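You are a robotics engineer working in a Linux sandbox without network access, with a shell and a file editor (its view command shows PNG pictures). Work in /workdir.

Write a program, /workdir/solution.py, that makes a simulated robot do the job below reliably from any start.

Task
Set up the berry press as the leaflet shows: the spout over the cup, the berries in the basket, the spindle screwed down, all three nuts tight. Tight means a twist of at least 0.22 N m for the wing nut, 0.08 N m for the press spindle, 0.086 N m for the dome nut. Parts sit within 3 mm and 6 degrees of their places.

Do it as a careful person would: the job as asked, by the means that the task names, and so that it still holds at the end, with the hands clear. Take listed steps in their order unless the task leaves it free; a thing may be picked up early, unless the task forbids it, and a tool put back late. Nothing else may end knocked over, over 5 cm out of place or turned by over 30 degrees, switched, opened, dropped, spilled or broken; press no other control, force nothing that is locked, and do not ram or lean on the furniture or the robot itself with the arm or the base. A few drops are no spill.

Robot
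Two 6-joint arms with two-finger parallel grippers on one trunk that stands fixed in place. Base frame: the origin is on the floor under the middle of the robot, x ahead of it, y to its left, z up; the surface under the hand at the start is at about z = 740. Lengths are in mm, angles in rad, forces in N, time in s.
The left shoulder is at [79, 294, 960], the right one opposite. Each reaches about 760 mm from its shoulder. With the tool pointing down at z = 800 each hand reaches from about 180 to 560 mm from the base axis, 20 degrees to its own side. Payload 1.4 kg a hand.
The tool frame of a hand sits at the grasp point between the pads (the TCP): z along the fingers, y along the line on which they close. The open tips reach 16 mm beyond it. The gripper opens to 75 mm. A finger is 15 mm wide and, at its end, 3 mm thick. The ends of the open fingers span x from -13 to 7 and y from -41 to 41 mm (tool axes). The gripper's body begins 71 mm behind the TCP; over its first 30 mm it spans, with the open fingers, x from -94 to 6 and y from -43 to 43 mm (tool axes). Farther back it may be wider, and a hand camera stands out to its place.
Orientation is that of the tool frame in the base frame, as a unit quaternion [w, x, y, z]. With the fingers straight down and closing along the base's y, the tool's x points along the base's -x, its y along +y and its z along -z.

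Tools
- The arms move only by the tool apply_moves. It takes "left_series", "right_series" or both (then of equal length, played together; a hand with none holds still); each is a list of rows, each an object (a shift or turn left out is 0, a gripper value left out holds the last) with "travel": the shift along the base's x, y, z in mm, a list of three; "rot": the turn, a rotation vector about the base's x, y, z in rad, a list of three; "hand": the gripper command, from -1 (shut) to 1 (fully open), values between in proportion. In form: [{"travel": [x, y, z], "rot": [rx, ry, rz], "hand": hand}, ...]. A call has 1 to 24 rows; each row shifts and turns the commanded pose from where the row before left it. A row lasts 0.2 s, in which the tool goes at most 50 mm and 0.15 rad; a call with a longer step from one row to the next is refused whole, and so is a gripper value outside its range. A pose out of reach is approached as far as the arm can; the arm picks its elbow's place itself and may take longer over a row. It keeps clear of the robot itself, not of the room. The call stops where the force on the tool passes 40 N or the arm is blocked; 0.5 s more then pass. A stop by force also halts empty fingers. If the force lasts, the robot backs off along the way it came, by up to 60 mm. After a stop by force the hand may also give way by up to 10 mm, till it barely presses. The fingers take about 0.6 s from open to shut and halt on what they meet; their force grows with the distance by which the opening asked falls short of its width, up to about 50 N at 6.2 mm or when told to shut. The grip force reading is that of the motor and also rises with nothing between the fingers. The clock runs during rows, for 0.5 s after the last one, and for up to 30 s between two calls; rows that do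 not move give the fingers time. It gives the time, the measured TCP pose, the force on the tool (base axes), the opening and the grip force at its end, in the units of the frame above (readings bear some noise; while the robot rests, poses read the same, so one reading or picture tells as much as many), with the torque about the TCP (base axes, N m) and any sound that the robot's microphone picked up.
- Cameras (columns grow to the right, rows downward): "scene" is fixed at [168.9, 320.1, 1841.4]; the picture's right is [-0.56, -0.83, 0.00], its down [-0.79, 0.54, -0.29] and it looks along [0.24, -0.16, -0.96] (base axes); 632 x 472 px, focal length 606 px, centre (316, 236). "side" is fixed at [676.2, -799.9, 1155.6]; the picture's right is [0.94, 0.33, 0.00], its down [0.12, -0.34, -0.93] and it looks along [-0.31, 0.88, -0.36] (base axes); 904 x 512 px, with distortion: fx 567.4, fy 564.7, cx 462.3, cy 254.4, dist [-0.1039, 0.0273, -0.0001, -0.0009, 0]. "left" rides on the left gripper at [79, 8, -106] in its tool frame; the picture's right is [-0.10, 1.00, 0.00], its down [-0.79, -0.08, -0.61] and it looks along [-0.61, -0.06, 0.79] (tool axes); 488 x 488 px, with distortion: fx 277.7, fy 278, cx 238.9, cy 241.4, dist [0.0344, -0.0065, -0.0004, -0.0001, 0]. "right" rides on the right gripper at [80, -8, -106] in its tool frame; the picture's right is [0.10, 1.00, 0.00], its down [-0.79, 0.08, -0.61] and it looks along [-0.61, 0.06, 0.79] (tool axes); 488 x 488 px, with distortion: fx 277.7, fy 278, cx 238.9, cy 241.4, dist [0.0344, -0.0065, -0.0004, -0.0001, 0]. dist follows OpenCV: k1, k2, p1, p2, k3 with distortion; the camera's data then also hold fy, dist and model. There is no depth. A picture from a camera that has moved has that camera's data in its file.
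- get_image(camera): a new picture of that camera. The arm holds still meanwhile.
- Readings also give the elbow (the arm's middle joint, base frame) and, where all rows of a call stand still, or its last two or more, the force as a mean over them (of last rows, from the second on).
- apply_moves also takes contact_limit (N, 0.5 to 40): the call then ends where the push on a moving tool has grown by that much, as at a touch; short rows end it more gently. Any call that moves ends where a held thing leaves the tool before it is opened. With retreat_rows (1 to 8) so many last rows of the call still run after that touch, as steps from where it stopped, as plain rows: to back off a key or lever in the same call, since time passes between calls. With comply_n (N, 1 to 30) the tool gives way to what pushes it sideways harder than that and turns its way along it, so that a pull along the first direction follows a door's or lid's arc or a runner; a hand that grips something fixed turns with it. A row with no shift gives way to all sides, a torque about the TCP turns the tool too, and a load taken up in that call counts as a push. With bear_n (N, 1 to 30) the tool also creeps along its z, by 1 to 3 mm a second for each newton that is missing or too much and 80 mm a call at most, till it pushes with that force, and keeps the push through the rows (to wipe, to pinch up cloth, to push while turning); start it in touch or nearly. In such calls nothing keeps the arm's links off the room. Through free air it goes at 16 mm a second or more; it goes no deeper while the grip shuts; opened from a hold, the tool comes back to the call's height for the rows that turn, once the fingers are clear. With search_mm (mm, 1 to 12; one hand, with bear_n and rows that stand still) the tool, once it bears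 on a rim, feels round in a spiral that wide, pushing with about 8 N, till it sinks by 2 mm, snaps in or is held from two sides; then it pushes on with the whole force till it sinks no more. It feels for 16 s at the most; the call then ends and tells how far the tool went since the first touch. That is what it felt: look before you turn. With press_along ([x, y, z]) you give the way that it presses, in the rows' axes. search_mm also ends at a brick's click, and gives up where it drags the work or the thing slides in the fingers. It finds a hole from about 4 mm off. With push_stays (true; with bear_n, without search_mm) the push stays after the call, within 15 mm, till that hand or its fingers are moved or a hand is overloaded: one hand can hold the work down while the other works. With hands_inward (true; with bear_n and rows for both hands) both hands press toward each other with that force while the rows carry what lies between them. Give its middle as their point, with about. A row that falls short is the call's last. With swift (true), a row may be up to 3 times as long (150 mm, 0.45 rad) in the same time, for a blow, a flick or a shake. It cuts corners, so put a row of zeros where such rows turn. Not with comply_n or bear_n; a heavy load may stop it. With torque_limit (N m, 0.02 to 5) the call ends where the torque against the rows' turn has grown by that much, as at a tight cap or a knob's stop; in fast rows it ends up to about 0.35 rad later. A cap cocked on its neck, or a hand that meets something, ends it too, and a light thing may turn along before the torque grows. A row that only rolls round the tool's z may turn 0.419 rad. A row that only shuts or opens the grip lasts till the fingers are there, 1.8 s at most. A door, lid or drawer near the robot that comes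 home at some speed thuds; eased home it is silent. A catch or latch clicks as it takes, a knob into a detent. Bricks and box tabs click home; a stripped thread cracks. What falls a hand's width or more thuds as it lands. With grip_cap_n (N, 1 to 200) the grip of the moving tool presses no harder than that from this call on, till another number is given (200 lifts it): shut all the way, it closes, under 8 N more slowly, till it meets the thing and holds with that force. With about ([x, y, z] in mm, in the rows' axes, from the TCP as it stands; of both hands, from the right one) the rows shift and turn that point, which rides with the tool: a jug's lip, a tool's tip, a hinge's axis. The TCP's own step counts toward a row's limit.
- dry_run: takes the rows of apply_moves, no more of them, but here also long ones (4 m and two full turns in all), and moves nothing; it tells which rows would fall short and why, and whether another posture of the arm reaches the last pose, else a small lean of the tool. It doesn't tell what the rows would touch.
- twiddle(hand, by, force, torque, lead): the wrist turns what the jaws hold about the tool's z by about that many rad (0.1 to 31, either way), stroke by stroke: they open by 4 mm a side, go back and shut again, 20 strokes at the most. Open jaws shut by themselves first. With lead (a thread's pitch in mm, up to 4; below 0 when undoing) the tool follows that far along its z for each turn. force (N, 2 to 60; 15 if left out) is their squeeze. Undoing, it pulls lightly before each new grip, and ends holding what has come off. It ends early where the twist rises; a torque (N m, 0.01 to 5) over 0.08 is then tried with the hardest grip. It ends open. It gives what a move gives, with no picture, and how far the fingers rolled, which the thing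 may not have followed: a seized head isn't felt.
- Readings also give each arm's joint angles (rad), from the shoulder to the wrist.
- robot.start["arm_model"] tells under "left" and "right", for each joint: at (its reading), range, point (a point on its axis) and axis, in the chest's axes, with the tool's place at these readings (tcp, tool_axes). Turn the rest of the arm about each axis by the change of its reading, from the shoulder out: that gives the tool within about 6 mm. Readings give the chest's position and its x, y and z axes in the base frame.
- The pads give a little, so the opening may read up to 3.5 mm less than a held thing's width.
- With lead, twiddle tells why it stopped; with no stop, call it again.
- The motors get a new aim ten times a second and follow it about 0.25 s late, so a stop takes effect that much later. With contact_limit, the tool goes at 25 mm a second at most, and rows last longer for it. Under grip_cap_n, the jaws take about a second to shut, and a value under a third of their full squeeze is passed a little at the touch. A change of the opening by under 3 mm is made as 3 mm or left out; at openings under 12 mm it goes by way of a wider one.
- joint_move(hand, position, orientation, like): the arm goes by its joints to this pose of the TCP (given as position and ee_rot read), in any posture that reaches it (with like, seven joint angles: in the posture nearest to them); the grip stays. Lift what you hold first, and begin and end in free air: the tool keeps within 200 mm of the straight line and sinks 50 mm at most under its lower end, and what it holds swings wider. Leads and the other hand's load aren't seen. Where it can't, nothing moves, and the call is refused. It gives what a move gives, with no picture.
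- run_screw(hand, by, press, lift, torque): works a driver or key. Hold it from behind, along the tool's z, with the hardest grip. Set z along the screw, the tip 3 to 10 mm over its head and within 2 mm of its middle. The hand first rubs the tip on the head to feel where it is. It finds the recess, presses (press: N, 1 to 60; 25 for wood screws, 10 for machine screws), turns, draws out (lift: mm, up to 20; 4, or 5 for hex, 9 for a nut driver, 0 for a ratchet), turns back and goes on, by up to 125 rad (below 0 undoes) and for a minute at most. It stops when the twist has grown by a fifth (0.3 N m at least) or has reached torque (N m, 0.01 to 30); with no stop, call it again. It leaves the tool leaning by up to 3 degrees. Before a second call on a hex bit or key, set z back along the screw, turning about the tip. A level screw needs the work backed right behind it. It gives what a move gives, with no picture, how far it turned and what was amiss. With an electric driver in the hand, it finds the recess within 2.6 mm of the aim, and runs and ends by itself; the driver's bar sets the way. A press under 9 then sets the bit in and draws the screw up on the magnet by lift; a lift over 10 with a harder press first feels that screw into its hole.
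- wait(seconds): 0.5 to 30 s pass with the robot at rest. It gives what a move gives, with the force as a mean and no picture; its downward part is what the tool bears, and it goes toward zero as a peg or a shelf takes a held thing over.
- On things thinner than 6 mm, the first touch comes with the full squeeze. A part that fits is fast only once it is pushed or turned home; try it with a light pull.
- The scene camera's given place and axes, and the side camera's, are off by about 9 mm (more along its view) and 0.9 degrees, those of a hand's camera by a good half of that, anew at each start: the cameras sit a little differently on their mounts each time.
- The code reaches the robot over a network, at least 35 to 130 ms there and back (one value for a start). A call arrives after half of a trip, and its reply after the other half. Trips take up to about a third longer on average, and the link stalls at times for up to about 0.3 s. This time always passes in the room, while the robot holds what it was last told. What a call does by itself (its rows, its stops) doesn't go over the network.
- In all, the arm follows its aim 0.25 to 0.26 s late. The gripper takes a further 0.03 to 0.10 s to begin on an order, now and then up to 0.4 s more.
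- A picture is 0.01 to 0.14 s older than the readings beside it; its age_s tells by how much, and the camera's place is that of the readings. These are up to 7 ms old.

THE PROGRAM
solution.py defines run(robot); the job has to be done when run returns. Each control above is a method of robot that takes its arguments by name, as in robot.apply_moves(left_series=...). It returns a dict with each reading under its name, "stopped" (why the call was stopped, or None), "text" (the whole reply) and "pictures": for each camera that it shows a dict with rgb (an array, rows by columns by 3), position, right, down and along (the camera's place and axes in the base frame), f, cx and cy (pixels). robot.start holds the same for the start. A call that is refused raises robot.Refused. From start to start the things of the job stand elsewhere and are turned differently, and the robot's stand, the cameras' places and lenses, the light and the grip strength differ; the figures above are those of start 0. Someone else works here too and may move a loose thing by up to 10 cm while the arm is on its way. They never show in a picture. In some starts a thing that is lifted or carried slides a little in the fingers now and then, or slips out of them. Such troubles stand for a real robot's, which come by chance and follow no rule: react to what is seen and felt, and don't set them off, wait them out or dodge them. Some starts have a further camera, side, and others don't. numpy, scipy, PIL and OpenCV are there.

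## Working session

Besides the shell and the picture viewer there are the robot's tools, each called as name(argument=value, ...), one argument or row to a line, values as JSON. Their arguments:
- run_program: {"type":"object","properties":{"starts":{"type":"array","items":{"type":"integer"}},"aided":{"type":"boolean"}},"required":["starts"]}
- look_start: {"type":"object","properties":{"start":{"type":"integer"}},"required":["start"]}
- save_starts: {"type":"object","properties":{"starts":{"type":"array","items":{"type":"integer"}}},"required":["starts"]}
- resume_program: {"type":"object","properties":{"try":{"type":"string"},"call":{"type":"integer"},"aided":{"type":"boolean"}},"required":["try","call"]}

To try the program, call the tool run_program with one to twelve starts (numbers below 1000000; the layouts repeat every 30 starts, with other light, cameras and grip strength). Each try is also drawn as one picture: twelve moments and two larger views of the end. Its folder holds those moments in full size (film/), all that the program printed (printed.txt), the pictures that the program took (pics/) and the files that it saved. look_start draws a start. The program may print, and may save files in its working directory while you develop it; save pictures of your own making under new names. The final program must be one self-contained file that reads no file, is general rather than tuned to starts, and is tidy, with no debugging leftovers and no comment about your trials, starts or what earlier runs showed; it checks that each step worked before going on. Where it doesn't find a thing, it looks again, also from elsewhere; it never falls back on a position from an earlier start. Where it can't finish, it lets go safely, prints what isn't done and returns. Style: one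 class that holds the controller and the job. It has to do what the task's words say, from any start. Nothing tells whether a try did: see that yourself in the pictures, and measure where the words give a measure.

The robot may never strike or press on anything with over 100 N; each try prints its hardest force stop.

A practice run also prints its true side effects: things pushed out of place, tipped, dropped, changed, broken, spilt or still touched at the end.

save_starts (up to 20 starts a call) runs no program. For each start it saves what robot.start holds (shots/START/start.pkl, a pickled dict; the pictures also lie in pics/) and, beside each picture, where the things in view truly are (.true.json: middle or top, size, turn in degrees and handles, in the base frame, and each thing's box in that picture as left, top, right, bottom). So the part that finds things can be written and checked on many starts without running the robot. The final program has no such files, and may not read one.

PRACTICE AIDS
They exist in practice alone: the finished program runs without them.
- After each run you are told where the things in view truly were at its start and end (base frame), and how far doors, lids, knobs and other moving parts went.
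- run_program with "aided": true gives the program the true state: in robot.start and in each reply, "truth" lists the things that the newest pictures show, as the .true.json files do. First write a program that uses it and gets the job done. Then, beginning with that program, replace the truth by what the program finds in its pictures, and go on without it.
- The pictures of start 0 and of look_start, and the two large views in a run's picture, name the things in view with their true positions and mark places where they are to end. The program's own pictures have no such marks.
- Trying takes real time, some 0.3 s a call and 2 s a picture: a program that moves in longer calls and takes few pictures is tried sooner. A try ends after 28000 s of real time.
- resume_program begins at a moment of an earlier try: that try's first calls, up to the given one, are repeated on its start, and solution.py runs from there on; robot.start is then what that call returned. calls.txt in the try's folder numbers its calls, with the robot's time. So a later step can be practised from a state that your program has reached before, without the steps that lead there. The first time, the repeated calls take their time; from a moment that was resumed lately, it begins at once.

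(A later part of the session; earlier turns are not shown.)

```bash
cd /workdir && cat src/p7_handle.py
```

```text
    # ------------------------------------------------------------ taking and putting down

    def take(self, arm, part, grip, grasp):
        """Takes a part; grasp is the tool's pose in its frame. Returns False if it lies too unlike what was planned for."""
        lift, planned = part.lift(grip) * UP, self.pose_of(part)

        def slack(T):
            return arm.slack(np.array([T @ grasp, shifted(T @ grasp, lift)])).min()

        self.make_way(arm)
        for _ in range(3):
            self.travel(arm, shifted(self.pose_of(part) @ grasp, lift), grip.open)
            T = self.pinpoint(arm, part)
            if T is None:
                part.trust = 0
                raise Trouble("the %s is not where it was" % part.name)
            if norm(offset(T, planned) * (1, 1, 0, 0, 0, 100)) > 20 or slack(T) < min(0.6 * slack(planned), 0.09):
                return False
            miss = offset(shifted(T @ grasp, lift), arm.tool())
            if norm(miss[:2]) < 12 and norm(miss[3:]) < 0.2:
                break
        ray = unit(T[:3, 3] - (arm.tool() @ arm.mount)[:3, 3])
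        lead = self.straight(arm, arm.tool(), shifted(T @ grasp, 0.6 * lift), 15)
        lead += [arm.solve(shifted(T @ grasp, h * UP)) for h in np.arange(0.6 * lift[2] - 8, 14, -8)]
        if grip.grounded and part.seat is None:
            self.peck(arm, T @ grasp, 8, lead)
            error = self.depth_error(ray, arm.tool()[2, 3] - (T @ grasp)[2, 3], 3)
            T = shifted(T, error)
            dbg("   touch", error)
            if norm(offset(arm.tool(), T @ grasp)[:2]) > 2:
                self.peck(arm, T @ grasp)
        else:
            self.land(arm, T @ grasp, lead, 2.5)
        self.pick_up(arm, part, grip, T, grasp)
        return True

    def pick_up(self, arm, part, grip, T, grasp):
        """Shuts the fingers on a part at the pose T, and lifts it."""
        dbg("   at grasp", show(offset(arm.tool(), T @ grasp)))
        self.fingers(arm, 0, grip.squeeze)
        dbg("   gap", arm.gap, show(offset(arm.tool(), T @ grasp)), self.force(arm))
        if not grip.fits(arm.gap):
            part.trust = 0
            raise Trouble("the fingers missed the " + part.name)
        held = inv(arm.tool()) @ T
        if part.seat is None:
            part.origin = T
        arm.load, arm.grip, part.spot, part.seat = part, grip, None, None
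        arm.load_pose = arm.load_guess = shifted(held, (0, -(held @ grasp)[1, 3], 0))
        self.rise(arm, 0.5 * part.lift(grip))

    def feel_load(self, arm, view):
        """Finds from a picture how the load sits between the fingers, in which it may have slid."""
        part, tool = arm.load, arm.tool()
        across = unit(tool[:3, 1] * (1, 1, 0))
        axes = np.transpose([np.cross(across, UP), across, UP])
        guess, turn = tool @ arm.load_guess, 0.02 if part.turns < 24 else 0.001
        others = self.screens(view, part, guess)
        if view.samples(part.solids, guess, others)[3].sum() < 40:
            return
        T, share = self.refit(view, part, guess, (2, 0.7, 0.6 if arm.grip.grounded else 1.2), 0.02, turn, axes)
        poses = [turned(guess, tool[:3, 3], angle * tool[:3, 1]) for angle in np.arange(-24, 25, 3) * DEG * (part.kind != "berries")]
        found = view.search(part.solids, poses, disc_of_shifts(12, 1.2) @ axes[:, [0, 2, 1]].T, others)
        start = max(found, key=lambda item: item[0] - 0.2 * norm(offset(item[1], guess)[3:]))[1]
        slid, slid_share = self.refit(view, part, start, (1.5, 0.7, 1.5), 0.04, turn, axes)
        if slid_share > max(1.2 * share, part.enough) + 0.07 + 0.6 * norm(offset(slid, guess)[3:]):
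            dbg("   SLID", show(offset(slid, guess)))
            arm.load_pose = arm.load_guess = inv(tool) @ slid
        elif share > part.enough:
            arm.load_pose = inv(tool) @ T

    def let_go(self, arm, spare, rise):
        """Opens the fingers and lifts the hand off. Returns the pose at which the part was left."""
        T = self.pose_of(arm.load)
        for _ in range(3):
            self.fingers(arm, min(arm.grip.width + spare, 75))
            if arm.gap > arm.grip.width + 4:
                arm.load = None
                self.rise(arm, rise)
                return T
            self.rise(arm, 6)
        raise Trouble("the fingers do not let go of the " + arm.load.name)

    def put_down(self, arm, T, tool):
        """Sets the load on the table at the pose T, with the tool at about this pose."""
        part = arm.load
        self.travel(arm, shifted(tool, 18 * UP))
        self.feel_load(arm, self.look(arm))
        spot = *(T @ inv(part.rest))[:2, 3], yaw_of(self.pose_of(part) @ inv(part.rest))
        goal = flat(*spot) @ part.rest @ inv(arm.load_pose)
        self.slide(arm, shifted(goal, -5 * UP), 6)
        dbg("   put", show(offset(arm.tool(), goal)), self.force(arm))
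        left = self.let_go(arm, arm.grip.spare, part.lift(arm.grip)) @ inv(part.rest)
        part.spot = np.array([*left[:2, 3], yaw_of(left)])
        self.unsettle(part, 5, 0.1)

    def set_down(self, arm):
        """Puts the load on the best free spot that the hand can reach as it holds it, or else back where it lay."""
        part, grip = arm.load, copy(arm.grip)
        grip.grasps, grip.strains = (part.alike @ inv(arm.load_pose))[None], np.zeros(1)
        spots, spot_costs = self.free_spots(part)
        for height in (0, 4, 10, 20):
            poses = shifted(spots, height * UP)
            costs = self.hold_costs(arm, grip, poses, part.lift(grip))[:, 0]
            for i in np.argsort(costs.min(1) + spot_costs)[:150]:
                option = self.clear_hold(arm, part, poses[i], grip.grasps[0], costs[i], part.lift(grip), grip.open)
                if option:
                    return self.put_down(arm, spots[i], option[1])
        tools = part.origin @ grip.grasps[0]
        self.put_down(arm, part.origin, tools[arm.slack(tools).argmax()])

    def set_aside(self, part, keep_out):
        """Moves a part to a free spot outside these outlines."""
        leg = self.plan_carry(part, {arm: (np.zeros(len(part.grip.grasps)), {}) for arm in self.arms}, keep_out)
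        dbg("ASIDE", part.name, leg.arm.name, leg.place[:3, 3])
        if self.take(leg.arm, part, leg.grip, leg.grasp):
            self.put_down(leg.arm, leg.place, leg.tool)

    # ------------------------------------------------------------ fitting

    def seat_for(self, part):
        """Where in the frame a part is to end."""
        return pose(p=np.add(part.step.place, self.parts[part.step.on].seat[:3, 3] if part.step.on else 0))

    def end_holds(self, part):
        """For each arm, the costs and the holds with which it can let go of a part at its place."""
        step = part.step
        yaws = np.arange(0, PI, 15 * DEG) if part.kind == "wing" else [0]
        poses = [self.pose_of(self.frame) @ self.seat_for(part) @ pose(rot_z(yaw), step.release * UP) for yaw in yaws]
        return {arm: self.clear_holds(arm, part, part.grip, poses, step.entry - step.release + 15, part.grip.width + 9,
                                      -CATCH * (part.kind in THREADS)) for arm in self.arms}

    def fetch(self, part):
        """Takes a part, by way of the table where need be. Returns the arm, and the part's turn in the frame."""
        for _ in range(9):
            _, arm, grip, grasp, T, tool, last = self.plan_carry(part, self.end_holds(part))
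            dbg("PLAN", part.name, arm.name, "last" if last else T[:3, 3], "lean %.0f %.0f" % tuple(np.arctan2(-t[2, 0], -t[2, 2]) / DEG for t in (self.pose_of(part) @ grasp, tool)), arm.solve(tool), self.robot.t)
            arm.tried.append(self.pose_of(part) @ grasp)
            taken = self.take(arm, part, grip, grasp)
            arm.tried.pop()
            if taken:
                arm.tried.append(tool)
                if last:
                    return arm, yaw_of(inv(self.pose_of(self.frame)) @ tool @ inv(grasp))
                self.put_down(arm, T, tool)
        raise Trouble("the %s could not be brought to the frame" % part.name)

    def vantage(self, arm, goal):
        """A pose of the tool near goal, and turned like it, from which the frame is seen past the load."""
        best = self.outlook(arm, goal), goal
        for distance, height in product((35, 60, 85, 110), (0, 25)):
            if best[0] > GOOD_SIGHT or not arm.load and best[0] > FAIR_SIGHT:
                break
            for heading in np.arange(12) * PI / 6:
                T = shifted(goal, rot_z(heading) @ (distance, 0, height))
                if arm.slack(T) > 0.1 and self.room(arm, [arm.solve(T)], arm.gap)[0] > 8:
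                    best = max(best, (self.outlook(arm, T) - distance / 4, T), key=lambda option: option[0])
        dbg("   vantage %.0f %.0f" % (self.outlook(arm, goal), best[0]), offset(best[1], goal)[:3])
        return best[1]

    def visit_press(self, arm, goal, gap=None):
        """Takes the tool to the pose goal by the frame, and makes sure on the way where the frame is."""
        goal = inv(self.pose_of(self.frame)) @ goal
        for again in (False, True):
            if again:
                self.find_again([self.frame])
            self.make_way(arm)
            self.travel(arm, self.vantage(arm, self.pose_of(self.frame) @ goal), gap)
            if self.sight(arm, self.look(arm), self.frame, hopeless=0.25) is not None:
                break
        goal = arm.bias @ self.pose_of(self.frame) @ goal
        if norm(offset(goal, arm.tool())[:3]) > 25:
            self.travel(arm, goal)

    def look_at_press(self, arm, name=None):
        """Finds the frame in a new picture, and the named part on it. Returns the view and the frame's pose."""
        view = self.look(arm)
        self.sight(arm, view, self.frame)
        frame = arm.bias @ self.pose_of(self.frame)
        if name:
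            part = self.parts[name]
            T, share = self.refit(view, part, frame @ part.seat, (1.2, 1.2, 0.5), 0.005, 0.01 if part.turns < 24 else 0.001)
            if share > 0.3:
                part.seat[:2, 3] = (inv(frame) @ T)[:2, 3]
        return view, frame

    def aim_at_seat(self, arm, yaw):
        """From a new picture, the tool's pose that has the load on its seat with this turn."""
        view, frame = self.look_at_press(arm, arm.load.step.on)
        self.feel_load(arm, view)
        return frame @ self.seat_for(arm.load) @ pose(rot_z(yaw)) @ inv(arm.load_pose)

    def line_up(self, arm, yaw):
        """Hovers with the load over what takes it. Returns the tool's pose for the seat."""
        height = arm.load.step.entry + 11
        tool = self.pose_of(self.frame) @ self.seat_for(arm.load) @ pose(rot_z(yaw)) @ inv(arm.load_pose)
        self.visit_press(arm, shifted(tool, height * UP))
        for _ in range(3):
            tool = self.aim_at_seat(arm, yaw)
            miss = offset(shifted(tool, height * UP), arm.tool())
            dbg("   line up", show(miss))
            if norm(miss[:2]) < 4 and norm(miss[3:]) < 0.035 and abs(miss[2]) < 6:
                break
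            self.follow(arm, [arm.solve(shifted(tool, (height + h) * UP)) for h in (7, 4, 1.5, 0)])
        return tool

    def peck(self, arm, rim, depth=5, lead=()):
        """Comes straight down from a little above the pose rim, and bears lightly on what is there."""
        now = arm.tool()
        if now[2, 3] < rim[2, 3] + 6:
            self.follow(arm, [arm.solve(shifted(now, h * UP)) for h in np.arange(rim[2, 3] - now[2, 3] + 9, 0, -6)[::-1]])
            self.resync(arm)
            lead = self.straight(arm, arm.tool(), shifted(rim, 12 * UP), 15)
        self.follow(arm, [*lead, *(arm.solve(shifted(rim, h * UP)) for h in (11, 7, 4, 1.5, -0.5, -0.6 * depth, -depth))])

    @staticmethod
    def depth_error(ray, height, doubt):
        """How far off a thing is that was felt this much higher than seen, given the doubt about its depth along ray."""
        height, spread = np.clip(height, -7, 7), doubt ** 2 * ray[2] * ray
        return np.append(spread[:2] * height / (spread[2] + 0.7), height)

    def wiggle(self, arm, radius):
        """Presses the load down lightly while it circles and rocks a little."""
        T, centre, path = arm.tool(), self.pose_of(arm.load)[:3, 3], []
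        for k in range(1, 18):
            u = min(k / 8, (17 - k) / 3, 1) * rot_z(k * 2 * PI / 6.5)[:, 0]
            path.append(arm.solve(shifted(turned(T, centre, 1.5 * DEG * u), radius * u)))
        self.follow(arm, path, force=-3 * UP)

    def sink(self, arm, z):
        """Lowers the load till the tool is at this height or goes no farther."""
        for _ in range(4):
            before = arm.tool()[2, 3]
            if before < z + 0.5:
                break
            self.slide(arm, shifted(arm.tool(), (z - before - 3) * UP), 6)
            if arm.tool()[2, 3] > z + 0.5:
                self.wiggle(arm, 1.5)
            dbg("   sink", arm.tool()[2, 3] - z, self.force(arm))
            if arm.tool()[2, 3] > before - 1:
                break

    def work_in(self, arm, yaw):
        """Feels the load into what takes it, and turns it onto its thread if it has one."""
        part, step = arm.load, arm.load.step
        tool = self.line_up(arm, yaw)
        ray = unit(self.pose_of(part)[:3, 3] - (arm.tool() @ arm.mount)[:3, 3])
        ahead = unit(ray * (1, 1, 0))
        way = step.entry - step.release
        margin = min(way / 2, 2 * step.play)
        for a, b in SEARCH:
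            self.peck(arm, shifted(tool, step.entry * UP + a * ahead + b * np.cross(UP, ahead)))
            x = offset(arm.tool(), tool)
            if part.kind == "berries":
                tips = apply(inv(arm.load_pose), 15 * UP)[2]
                self.slide(arm, shifted(tool, max(step.release, step.entry + 4 - tips) * UP), 6)
            elif way:
                self.wiggle(arm, 3)
                if arm.tool()[2, 3] < tool[2, 3] + step.entry - margin:
                    self.sink(arm, tool[2, 3] + step.release)
            dbg("   work in", a, b, show(x)[:3], show(offset(arm.tool(), tool)), "entry", step.entry, self.force(arm))
            tool = self.aim_at_seat(arm, yaw)
            miss = offset(arm.tool(), tool)
            dbg("   seen", show(miss))
            sunk = way and miss[2] < step.release + max(margin, way / 4)
            if part.kind in THREADS:
                if norm(miss[:2]) < (8 if sunk else 3) and self.catch_thread(arm):
                    return
            elif sunk and norm(miss[:2]) < max(step.play + 1.2, way / 3):
                return
            if miss[2] > step.entry - 3:
                tool = shifted(tool, self.depth_error(ray, miss[2] - step.entry, 2 if part.size < 30 else 1))
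        raise Trouble("the %s does not go in" % part.name)

    def centre(self, arm):
        """Shifts the seated load within its play toward its place in the frame, lest the plays of the parts add up."""
        part, frame = arm.load, arm.bias @ self.pose_of(self.frame)
        seen = (self.pose_of(part)[:2, 3] + (frame @ self.seat_for(part))[:2, 3]) / 2
        way = apply(frame, part.step.place)[:2] - seen
        dbg("   centre", way)
        if norm(way) > 0.7:
            self.slide(arm, shifted(arm.tool(), (*2.3 * unit(way), 0)), 1)

    def inspect(self, part, arm=None):
        """Looks at a part on the frame, first from where this arm is. Returns how far it lies from its seat.

        That is a shift, a lean and a turn. A part that isn't seen from any side counts as lost.
        """
        spread, turn = (0.5, 0.5, 3) if part.kind in THREADS else (1.5, 1.5, 2), 0.03 if part.turns < 24 else 0.001
        marks, eyes = apply(self.pose_of(part), part.cloud[::9]), []
        for k in range(5):
            if k or not arm:
                arm = self.go_look(marks, np.ones(len(marks)), eyes)[0]
            if self.outlook(arm, arm.tool()) < FAIR_SIGHT:
                continue
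            view, frame = self.look_at_press(arm)
            T = frame @ part.seat
            if part.kind == "berries":
                seen = view.shows_colour(part, grid_of(shifted(T, 38 * UP), 14, 14, 2), self.screens(view, part, T))
            else:
                T, share = self.refit(view, part, T, spread, 0.015, turn)
                if share < 0.7 and part.kind not in THREADS:
                    askew, askew_share = view.fit_askew(part.solids, T, turn, self.screens(view, part, T))
                    dbg("   askew %.2f %.2f" % (share, askew_share), show(offset(askew, T)))
                    if askew_share > share + 0.25:
                        T, share = askew, askew_share
                seen = share > part.enough
            if part.kind == "pan":
                seen &= any(score > SPOUT for score, _ in view.spout_turns(part, T, 0.02, self.screens(view, part, T)))
            if seen:
                seat = inv(frame) @ T
                part.seat, part.trust = pose(rot_z(yaw_of(seat)), seat[:3, 3]), SURE
                dbg("   SEAT", part.name, show(np.r_[offset(seat, self.seat_for(part))[:3], lean_of(seat), 0, yaw_of(seat)]))
                return np.append(offset(seat, self.seat_for(part))[:3], (lean_of(seat), yaw_of(seat)))
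        self.lose(part)
        raise Trouble("the %s is not seen in its place" % part.name)

    def sits_right(self, part, arm=None):
        """Whether a part without a thread is seen to be home in its seat."""
        *aside, height, lean, turn = self.inspect(part, arm)
        centred = norm(aside) < max(part.step.play + 1.2, part.step.entry / 3)
        return centred and height < 2.5 and lean < 4 * DEG and (part.turns > 1 or abs(turn) < 3.2 * DEG)
```

```bash
cd /workdir && cat src/p8_screw.py src/pa_survey.py; cat dev/hooks.py
```

```text
    # ------------------------------------------------------------ screwing

    @staticmethod
    def arc(arm, T, centre, start, end, step=0.14):
        """Readings that turn the pose T about the upright through centre, from one angle to another."""
        angles = np.linspace(start, end, int(abs(end - start) / step) + 2)[1:]
        return [arm.solve(turned(T, centre, angle * UP)) for angle in angles]

    def swing(self, arm, part, T, centre):
        """The longest run of angles, as (low, high), through which the hand at T can turn about centre."""
        angles = np.arange(-120, 121, 5) * DEG + wrap(arm.bearing(centre) - yaw_of(T) - PI)
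        tools = np.array([turned(T, centre, a * UP) for a in angles])
        able = np.minimum(arm.slack(tools), arm.slack(shifted(tools, 10 * UP))) > 0.035
        if able.any():
            able[able] = self.room(arm, arm.solve(tools[able]), part.grip.width + 20, [part], False) > 0
        runs = [run for run in np.split(np.arange(len(able)), np.flatnonzero(np.diff(able)) + 1) if able[run[0]]]
        return tuple(angles[max(runs, key=len)[[0, -1]]]) if runs else (0, 0)

    def room_to_catch(self, arm, yaw):
        """The turn nearest to yaw from which the hand can screw its load on a little."""
        T = self.pose_of(self.frame) @ self.seat_for(arm.load) @ pose(rot_z(yaw), arm.load.step.release * UP)
        low, high = self.swing(arm, arm.load, T @ inv(arm.load_pose), T[:3, 3])
        return yaw + np.clip(0, low + CATCH, high)

    def stays_put(self, arm):
        """Whether the load stays where it is under a light pull."""
        before = arm.q
        self.follow(arm, [before] * 3, force=7 * UP)
        rise, give = arm.tool()[2, 3] - arm.tool(before)[2, 3], (arm.jacobian(before)[2] ** 2 / STIFFNESS).sum()
        dbg("   pull %.1f %.2f" % (rise, rise / give))
        stays = rise < 1.9 * give
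        if stays:
            self.follow(arm, [before] * 3)
        return stays

    def catch_thread(self, arm):
        """Turns the load on a little. Returns whether it has taken on its thread."""
        self.follow(arm, self.arc(arm, arm.tool(), self.pose_of(arm.load)[:3, 3], 0, -CATCH, 0.1), force=-2.5 * UP)
        return self.stays_put(arm)

    def screwing_hold(self, part):
        """The arm and the hold that turn a part farthest in a stroke, and the angles of that stroke."""
        options, T = [], self.pose_of(part)
        for arm, lean in product(self.arms, np.array([15, 10, 20, 5, 26, 33]) * DEG):
            tool = T @ pinch(THREADS[part.kind].grip * UP, 0, lean, 3)
            low, high = self.swing(arm, part, tool, T[:3, 3])
            options.append((min(high - low, 205 * DEG) - abs(lean - 15 * DEG), arm, tool, low, high))
        return max(options, key=lambda option: option[0])[1:]

    def regrip(self, arm, part, tool):
        """Grips a part on its thread with the tool at this pose, or above or below it where the opening shows a miss.

        Returns how much higher the grip is.
        """
        height = 0
        for _ in range(4):
            self.land(arm, shifted(tool, height * UP), tolerance=2.5)
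            self.fingers(arm, 0)
            dbg("   regrip", arm.gap, height, self.robot.t)
            if part.grip.fits(arm.gap):
                return height
            height += 2.5 * np.sign(arm.gap - part.grip.width)
            self.fingers(arm, THREADS[part.kind].open)
        raise Trouble("the fingers missed the " + part.name)

    def stroke(self, arm, thread, hold, centre, start, end, push):
        """Turns the gripped part from one angle toward another. Returns the angle reached, and whether it's tight.

        The twist that the robot reads holds its joints' friction too, so it has to be well above the one asked for.
        """
        angle, firm = start, 0
        while angle > end + 0.03:
            path = self.arc(arm, hold, centre, angle, end, 0.2)
            stopped = self.send(arm, self.commands(arm, path, -push * UP), torque_limit=0.07 + 0.5 * thread.tight, swift=True)
            angle = angle + wrap(yaw_of(arm.tool()) - yaw_of(hold) - angle + PI / 2) - PI / 2 if stopped else end
            dbg("   stroke %.0f %.0f" % (angle / DEG, end / DEG), self.twist(arm), stopped and stopped[:70], arm.tool()[2, 3] - hold[2, 3])
            if not stopped and self.twist(arm) < 0.17:
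                break
            for step in range(16):
                self.follow(arm, self.arc(arm, hold, centre, angle, angle - 0.05, 0.03), force=-push * UP)
                angle -= 0.05
                dbg("      step", self.twist(arm))
                firm += self.twist(arm) > 1.3 * thread.tight + 0.13
                if firm > 3 or self.twist(arm) > thread.tight + 0.4:
                    return angle, True
                if not firm and (angle < end - 0.1 or step > 1 and self.twist(arm) < 0.13):
                    break
        return angle, False

    def screw_down(self, part):
        """Turns a part that has taken on its thread, stroke by stroke, till it is tight on its seat."""
        thread, seat = THREADS[part.kind], self.seat_for(part)
        arm, hold, low, high = self.screwing_hold(part)
        dbg("SCREW", part.name, arm.name, "lean %.0f" % (lean_of(hold) / DEG - 180), low / DEG, high / DEG)
        if part.kind == "wing":
            low = (low + high - PI) / 2
        first = part.seat
        grasp = inv(self.pose_of(part)) @ hold
        yaw, angle = 0.0, None
        for stroke in range(int((first[2, 3] - seat[2, 3] + 5) / thread.pitch * 2 * PI / np.clip(high - low, 1, PI)) + 4):
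            start = min(low + 0.15 + (yaw - low - 0.15) % PI, high) if part.kind == "wing" else high
            if angle is None:
                T = self.pose_of(self.frame) @ pose(first[:3, :3], part.seat[:3, 3])
                self.visit_press(arm, shifted(turned(T @ grasp, T[:3, 3], start * UP), 25 * UP), thread.open)
                frame = self.look_at_press(arm)[1]
            T = frame @ pose(first[:3, :3], part.seat[:3, 3])
            hold, centre = T @ grasp, T[:3, 3]
            if angle is not None:
                self.follow(arm, self.arc(arm, shifted(hold, 4 * UP), centre, angle, start, 0.35), swift=True)
            error = self.regrip(arm, part, turned(hold, centre, start * UP)) * UP
            frame, hold = shifted(frame, error), shifted(hold, error)
            angle, tight = self.stroke(arm, thread, hold, centre, start, low, 2 * (stroke < 2))
            yaw = angle
            z = max(part.seat[2, 3] - (start - angle) / (2 * PI) * thread.pitch, seat[2, 3])
            part.seat = pose(first[:3, :3] @ rot_z(yaw), (*seat[:2, 3], z))
            self.fingers(arm, thread.open)
            if arm.calls > 8:
                self.resync(arm)
            if tight:
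                self.rise(arm, 35)
                dbg("   count", z - seat[2, 3])
                if min(z - seat[2, 3], self.inspect(part, arm)[2]) < 2:
                    part.seat = pose(first[:3, :3] @ rot_z(yaw), seat[:3, 3])
                    return
                angle = None
        self.rise(arm, 35)
        part.caught = self.inspect(part, arm)[2] < part.step.release - 2
        raise Trouble("the %s does not get tight" % part.name)

    # ------------------------------------------------------------ finding things

    def finds(self, view, parts, others):
        """What a picture shows of these parts, no two in one place: (odds, weight of the evidence, kind, pose)."""
        grid = grid_of(self.table, *TABLE_HALF + 10, 3)
        contrast, matches = contrasts(view.tints(grid)), []
        for kind in {part.kind: None for part in parts}:
            alike = [part for part in parts if part.kind == kind]
            part = min(alike, key=lambda part: part.trust)
            points = [np.append(each.spot[:2], TABLE) for each in alike
                      if each.spot is not None and view.shown(each, self.pose_of(each), others) > 0.3]
            reaches = [0.4 * part.radius + 28] * len(points)
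            for point in view.blobs(part, grid, contrast, others) if part.trust < SURE else ():
                if all(norm((point - each)[:2]) > 0.3 * part.radius + 15 for each in points):
                    points.append(point)
                    reaches.append(0.6 * part.radius + (30 if kind == "basket" else 8))
            missing = len(alike)
            for point, reach in zip(points, reaches):
                found = view.match(part, point, reach, others) if missing else []
                matches += [(odds, part, T) for odds, T in found if odds > -4]
                missing -= any(odds > 6 for odds, _ in found)
        matches.sort(key=lambda match: -match[0])
        outlines = [cv2.convexHull(view.project(apply(T, part.cloud)).astype(np.float32)) for _, part, T in matches]
        free, finds = np.ones(len(matches), bool), []
        for i, (odds, part, T) in enumerate(matches):
            if not free[i] or odds < -1.5:
                continue
            lead = odds + 2
            for k, (rival, other, place) in enumerate(matches):
                shared = cv2.intersectConvexConvex(outlines[i], outlines[k])[0]
                if free[k] and shared > 0.4 * min(cv2.contourArea(outlines[i]), cv2.contourArea(outlines[k])):
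                    free[k] = False
                    if other is not part or abs(wrap(offset(place, T)[5], 2 * PI / part.yaws)) > 0.3:
                        lead = min(lead, 2 * (odds - rival))
            sharp = min(1, max(1.3, part.radius / 40) / view.grain(T[:3, 3])) * view.shown(part, T, others)
            finds.append((odds, min(lead, 5) * sharp ** 2 + 0.02 * (odds + 2), part.kind, T))
        return finds

    def scan(self, view, arm=None, parts=None):
        """Notes what a picture shows of the things on the table."""
        loads = [each.load for each in self.arms if each.load]
        loose = [part for part in parts or self.parts.values() if part.seat is None and part not in loads]
        others = [(part.solids, self.pose_of(part)) for part in self.standing(loose) + loads]
        for kinds in ROUNDS:
            group, eye = [part for part in loose if part.kind in kinds], inv(view.T)
            screens = {part: self.pose_of(part) for part in group if part.top > 100 and part.spot is not None}
            for odds, weight, kind, T in self.finds(view, group, others) if group else ():
                T = view.T @ eye @ T
                alike = [part for part in group if part.kind == kind]
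                same = [part for part in alike if part.spot is not None and norm(
                    (part.spot_at(T) - part.spot) * (1, 1, 100)) < 20 + 0.1 * part.radius + 10 * view.grain(T[:3, 3])]
                part = max(same, key=lambda part: part.trust) if same else min(alike, key=lambda part: part.trust, default=None)
                dbg("   find", kind, "%.1f" % weight, part and part.name, "same" * len(same), T[:2, 3])
                if part is None or not same and weight < part.trust:
                    continue
                group = [each for each in group if each is not part]
                if not same or part.trust < min(weight, 1):
                    part.spot, part.trust = part.spot_at(T), part.trust * bool(same)
                    self.unsettle(part, 25, 0.15)
                part.trust += weight if arm else min(weight, 1.5)
                if odds > 2 or part.top > 100:
                    screens[part] = T
                if arm and weight > 0.5 and part.name != "leaflet":
                    before = inv(view.T)
                    self.sight(arm, view, part, flat(*part.spot_at(T), (T @ inv(part.rest))[2, 3]) @ part.rest)
                    screens = {each: view.T @ before @ place for each, place in screens.items()}
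            others += [(part.solids, T) for part, T in screens.items()]

    @staticmethod
    def prospects(cameras, points):
        """How likely each of these hand cameras is to make out a thing at each of the points."""
        rays = points - cameras[:, None, :3, 3]
        x, y, z = np.moveaxis(rays @ cameras[:, :3, :3], -1, 0)
        beside_fingers = (np.abs(x) < 0.72 * z) & (y < -0.12 * z) | (np.abs(x) < 0.15 * z) & (y < 0.35 * z)
        distance = norm(rays, axis=2)
        near = np.minimum(np.minimum(distance / 220, 320 / distance), 0.92) ** 1.5
        return (beside_fingers & (y > -0.72 * z)) * near * np.sqrt(np.abs(rays[..., 2]) / distance)

    def go_look(self, points, chances, eyes, arms=None):
        """Takes a hand to where it is likeliest to see a thing that has these chances to be at the points.

        It keeps away from the earlier places of the camera in eyes, and adds the new one.
        Returns the arm, and how well it sees each point.
        """
        tall = [part for part in self.standing() if part.top > 100]
        lowest = TABLE + (90 if len(tall) == 2 else 240)
        likely = np.argsort(-chances)[:300] if np.sort(chances)[-300:].sum() > 0.8 * chances.sum() else slice(0, None, 4)
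        options = []
        for arm in arms or self.arms:
            tools = arm.views[arm.views[:, 2, 3] > lowest]
            cameras = tools @ arm.mount
            fresh = np.prod([1 - 0.9 * np.exp(-(norm(cameras[:, :3, 3] - eye, axis=1) / 120) ** 2) for eye in eyes], 0)
            fresh = fresh * (1 - norm(tools[:, :3, 3] - arm.tool()[:3, 3], axis=1) / 3000) * np.exp(-arm.wariness(tools))
            options += zip(self.prospects(cameras, points[likely]) @ chances[likely] * fresh, fresh, [arm] * len(tools), tools)
        best = (0,)
        for hope, fresh, arm, T in sorted(options, key=lambda option: -option[0]):
            if hope < 1.15 * best[0] or hope == 0:
                break
            if self.room(arm, [arm.solve(T)], 75).min() < 35:
                continue
            eye = apply(T, arm.mount[:3, 3])
            shown = self.prospects((T @ arm.mount)[None], points)[0] * ~ROBOT.hides(points, eye)
            for part in tall:
                back = inv(self.pose_of(part))
                local = apply(back, points)
                shown *= ~hidden(part.solids, local, apply(back, eye)) | (norm(local, axis=1).max() < part.size)
            best = max(best, (shown[likely] @ chances[likely] * fresh, arm, T, shown, eye), key=lambda option: option[0])
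        if len(best) == 1:
            raise Trouble("no hand can look there")
        _, arm, T, shown, eye = best
        eyes.append(eye)
        self.make_way(arm)
        arm.tried.append(T)
        self.travel(arm, T, None if arm.load else 75)
        arm.tried.pop()
        return arm, shown

    def locate(self, parts, looks):
        """Looks from place after place till these parts are surely found."""
        points = grid_of(shifted(self.table, 12 * UP), *TABLE_HALF - 15, 20).reshape(-1, 3)
        unseen, eyes = 1.0 * (self.clearance(np.c_[points, 0 * points[:, 0]], self.parts.values()) > 0), []
        for _ in range(looks):
            chances = 0
            for part in parts:
                if part.trust < (1 if part.name == "leaflet" else SURE):
                    chances += unseen / len(points) * (1 if part.spot is None else 0.2)
                    if part.spot is not None:
                        variance = self.covariance[part.slot, part.slot][0, 0] + 400 + 0.2 * part.radius ** 2
                        bell = np.exp(-0.5 * ((points[:, :2] - part.spot[:2]) ** 2).sum(1) / variance)
                        chances += np.sqrt(unseen) * bell / (bell.sum() + 1e-9)
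            if not np.any(chances):
                return
            arm, shown = self.go_look(points, chances, eyes)
            dbg("LOOK", arm.name, eyes[-1], self.robot.t, {p.name: round(p.trust, 1) for p in parts if p.trust < SURE})
            self.scan(self.look(arm), arm)
            unseen *= 1 - shown

    def overview(self):
        """Parks both hands, and scans the scene camera's picture."""
        for arm in sorted(self.arms, key=lambda arm: -arm.side * arm.tool()[1, 3]):
            self.park(arm)
        self.scan(View(self.robot.get_image(camera="scene")["pictures"]["scene"]))

    def survey(self):
        """Finds everything on the table, and calibrates the hands' cameras and the arms on the way."""
        frame = self.frame
        self.scan(View(self.robot.start["pictures"]["scene"]), parts=[frame, self.parts["leaflet"]])
        self.overview()
        for arm in self.arms:
            self.find_mount(arm)
        if frame.trust < 1:
            self.locate([frame], 20)
        if frame.trust < 1:
            raise Trouble("the frame is not found")
        before = frame.spot.copy()
        marks = [(x, 0, z) for x in (-POST_X, POST_X) for z in (20, 160)] + [(0, RING_Y, 15), (0, 0, PLATTER)]
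        for arm in self.arms:
            eyes = []
            for _ in range(3):
                self.go_look(apply(self.pose_of(frame), marks), np.ones(len(marks)), eyes, [arm])
                self.scan(self.look(arm), arm, [frame])
            dbg("CAL", arm.errors / DEG, frame.spot)
        error = (frame.spot - before) * (1, 1, 0)
        self.table = shifted(self.table, error)
        for part in self.standing([frame]):
            part.spot += error
        self.locate(list(self.parts.values()), 24)
        corners = apply(self.table, [(*corner, 0) for corner in (TABLE_HALF - 35) * list(product((-1, 1), repeat=2))])
        self.area = np.vstack([corners[:, :2], *[part.footprint(self.pose_of(part)) for part in self.standing() if part.trust > SURE]])

    def lose(self, part):
        """Notes that a part has left a hand or its seat, and may be anywhere near."""
        T = self.pose_of(part)
        dbg("LOST", part.name, T[:3, 3])
        for arm in self.arms:
            arm.load = None if arm.load is part else arm.load
        part.spot, part.seat, part.trust, part.caught = np.append(T[:2, 3], yaw_of(T)), None, 0, False

    def find_again(self, parts):
        """Looks for parts that aren't where they were thought to be. A basket that isn't found may lie another way."""
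        basket = self.parts["basket"]
        last = copy(basket.spot)
        for part in parts:
            part.trust = 0
            self.unsettle(part, 60, 1)
        self.overview()
        self.locate(parts, 14)
        if basket in parts and basket.trust < FOUND and last is not None:
            basket.lie("fallen basket" if basket.posture == "basket" else "basket")
            basket.spot = np.append(last[:2], PI)

import sys, pickle, time, os, traceback
ORDER = list(STEPS)
np.set_printoptions(precision=2, suppress=True, linewidth=200)
sys.stdout = open('out.txt', 'w', buffering=1)
NAMES = {'berry press frame': 'frame', 'enamel juice cup': 'cup', 'spouted juice pan': 'pan', 'grooved drain disc': 'disc',
         'perforated press basket': 'basket', 'muslin berry parcel': 'berries', 'pressing plate': 'plate', 'press yoke': 'yoke',
         'cross handle': 'handle', 'wing nut': 'wing', 'press spindle': 'spindle', 'dome nut': 'dome', 'spindle holder': 'holder', 'leaflet': 'leaflet'}
def truth_spots(things):
    out = {}
    for t in things:
        k = NAMES.get(t['name'], t['name']); c = np.array(t['centre']); R = rot_z(t['yaw'] * DEG)
        if k == 'wing': k = 'wing 2' if 'wing 1' in out else 'wing 1'
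        p = c + R @ [0, {'frame': 34, 'pan': 16}.get(k, 0), 0]
        out[k] = np.array([p[0], p[1], (t['yaw'] - 90 * (k == 'spindle')) * DEG])
    return out
class Counting:
    def __init__(s, robot): s.r = robot; s.n = 0; s.start = robot.start; s.Refused = robot.Refused; s.log = []; s.truth = robot.start.get('truth'); s.t = 0
    def __getattr__(s, k):
        f = getattr(s.r, k)
        def g(**kw):
            r = f(**kw); s.n += 1
            if 'truth' in r and r['truth']: s.truth = r['truth']
            s.t = r.get('time_s', s.t)
            with open('calls.pkl', 'ab') as fh: pickle.dump((s.n, k, kw, {a: b for a, b in r.items() if a != 'pictures'}), fh)
            if r.get('stopped'): print('   !! call', s.n, k, 'stopped:', r['stopped'])
            snd = [l for l in r.get('text', '').split('\n') if 'sound' in l or 'heard' in l]
            if snd: print('   !! call', s.n, snd)
            return r
        return g
def overlay(view, items, name, sc=2):
    im = cv2.resize(view.rgb[:, :, ::-1], None, fx=sc, fy=sc, interpolation=cv2.INTER_CUBIC)
    for px, col in zip(items, [(0, 255, 0), (255, 255, 0), (255, 0, 255), (0, 255, 255)] * 5):
        for u, v in px:
            cv2.circle(im, (int(((u + .5) * sc - .5) * 16), int(((v + .5) * sc - .5) * 16)), 9, col, -1, cv2.LINE_AA, 4)
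    os.makedirs('ov', exist_ok=True); cv2.imwrite('ov/%s.jpg' % name, im, [1, 88])
def show(x): return np.r_[x[:3], np.array(x[3:]) / DEG].round(2)
def _true_rel(j, part, T):
    if not j.robot.truth or part.spot is not None: return ''
    th = [t for t in j.robot.truth if NAMES.get(t['name']) == part.kind]; F = truth_spots(j.robot.truth).get('frame')
    if not th or F is None or getattr(j, '_seen', None) is None: return ''
    mid = {'pan': (0, -16, 10)}.get(part.kind, (0, 0, part.points[:, 2].max() / 2))
    mine = apply(inv(j._seen) @ T, mid); t = min(th, key=lambda t: norm(apply(inv(flat(*F)), t['centre']) - mine))
    return 'ERR %s tilt %s' % (j._seen[:3, :3] @ (mine - apply(inv(flat(F[0], F[1], F[2] + wrap(yaw_of(j._seen) - F[2]).clip(-0.009, 0.009))), t['centre'])), t['tilt'])
_lap = BerryPress.look_at_press
def _lap2(j, arm, name=None):
    j._seen = None; v, j._seen = _lap(j, arm, name); return v, j._seen
BerryPress.look_at_press = _lap2
def _note(j, view, part, T, others, share, x, chi):
    if not hasattr(view, 'tag'): view.tag = '%04d' % j.robot.n; view.items = []
    view.items.append(view.samples(part.solids, T, others)[1]); overlay(view, view.items, view.tag)
    print('   see', view.tag, part.name, 'share %.2f chi %.1f' % (share, chi), show(x), _true_rel(j, part, T))
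    os.makedirs('fits', exist_ok=True)
    with open('fits/%s.pkl' % view.tag, 'ab') as f:
        pickle.dump(dict(part=part.name, T=T, cam=view.T, share=share, tools=[(a.name, a.tool(), a.gap, a.load and a.load.name) for a in j.arms],
                         others={p.name: j.pose_of(p) for p in j.parts.values()}, seated=[p.name for p in j.parts.values() if p.seat is not None]), f)
BerryPress.note = _note
def save_state(j, name, **extra):
    d = {k: v for k, v in vars(j).items() if not callable(v) and k not in ('robot', 'reply', 'parts', 'arms', 'left', 'right', 'frame')}
    parts = {k: {a: v for a, v in vars(p).items() if a not in ('solids', 'grip', 'grips', 'cloud', 'grasps', 'size', 'points', 'step', 'enough', 'alike', 'top', 'radius', 'tint', 'weight', 'centre')} for k, p in j.parts.items()}
    class P(pickle.Pickler):
        def persistent_id(s, o): return o.name if isinstance(o, (Arm, Part)) else [(p.name, p.grips.index(o) if o in p.grips else 0) for p in j.parts.values() if o in p.grips or p.name == 'dome'][0] if isinstance(o, Grip) else None
    os.makedirs('ck', exist_ok=True)
    with open('ck/%s.pkl' % name, 'wb') as f: P(f).dump((d, [dict(vars(a)) for a in j.arms], parts, extra, j.robot.n))
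    print('CHECKPOINT', name, 'call', j.robot.n, 't', j.robot.t)
def load_state(j, run, name):
    import glob
    class U(pickle.Unpickler):
        def persistent_load(s, k): return j.parts[k[0]].grips[k[1]] if isinstance(k, tuple) else j.left if k == 'left' else j.right if k == 'right' else j.parts[k]
    d, arms, parts, extra, n = U(open(sorted(glob.glob('/workdir/runs/%s*/ck/%s.pkl' % (run, name)))[0], 'rb')).load()
    vars(j).update(d); j.robot.n = n
    for a, v in zip(j.arms, arms): vars(a).update(v)
    if 'yoke' not in parts or ('yoke_solids' in globals() and parts['yoke']['seat'] is not None and name not in ('x',) and ('_done' in name and ORDER.index(name[:-5]) >= ORDER.index('yoke') or any(parts[k]['seat'] is not None for k in ('wing 1',)))):
        j.frame.solids = SOLIDS['frame'] + yoke_solids(SHOULDER); j.parts.pop('yoke', None); parts.pop('yoke', None)
    for k, v in parts.items(): vars(j.parts[k]).update({a: b for a, b in v.items() if a != 'grip'}); j.parts[k].lie(j.parts[k].posture)
    return extra
def true_of(j, *names, cam='scene'):
    j.robot.get_image(camera=cam)
    for t in j.robot.truth:
        if NAMES.get(t['name']) in names: print('   TRUE', {k: v for k, v in t.items() if k not in ('box', 'size')})
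def dbg(*a):
    if a and a[0] == 'DONE': save_state(a[2], a[1] + '_done'); print('cpu %.0f' % time.process_time())
    else: print(*a)
```

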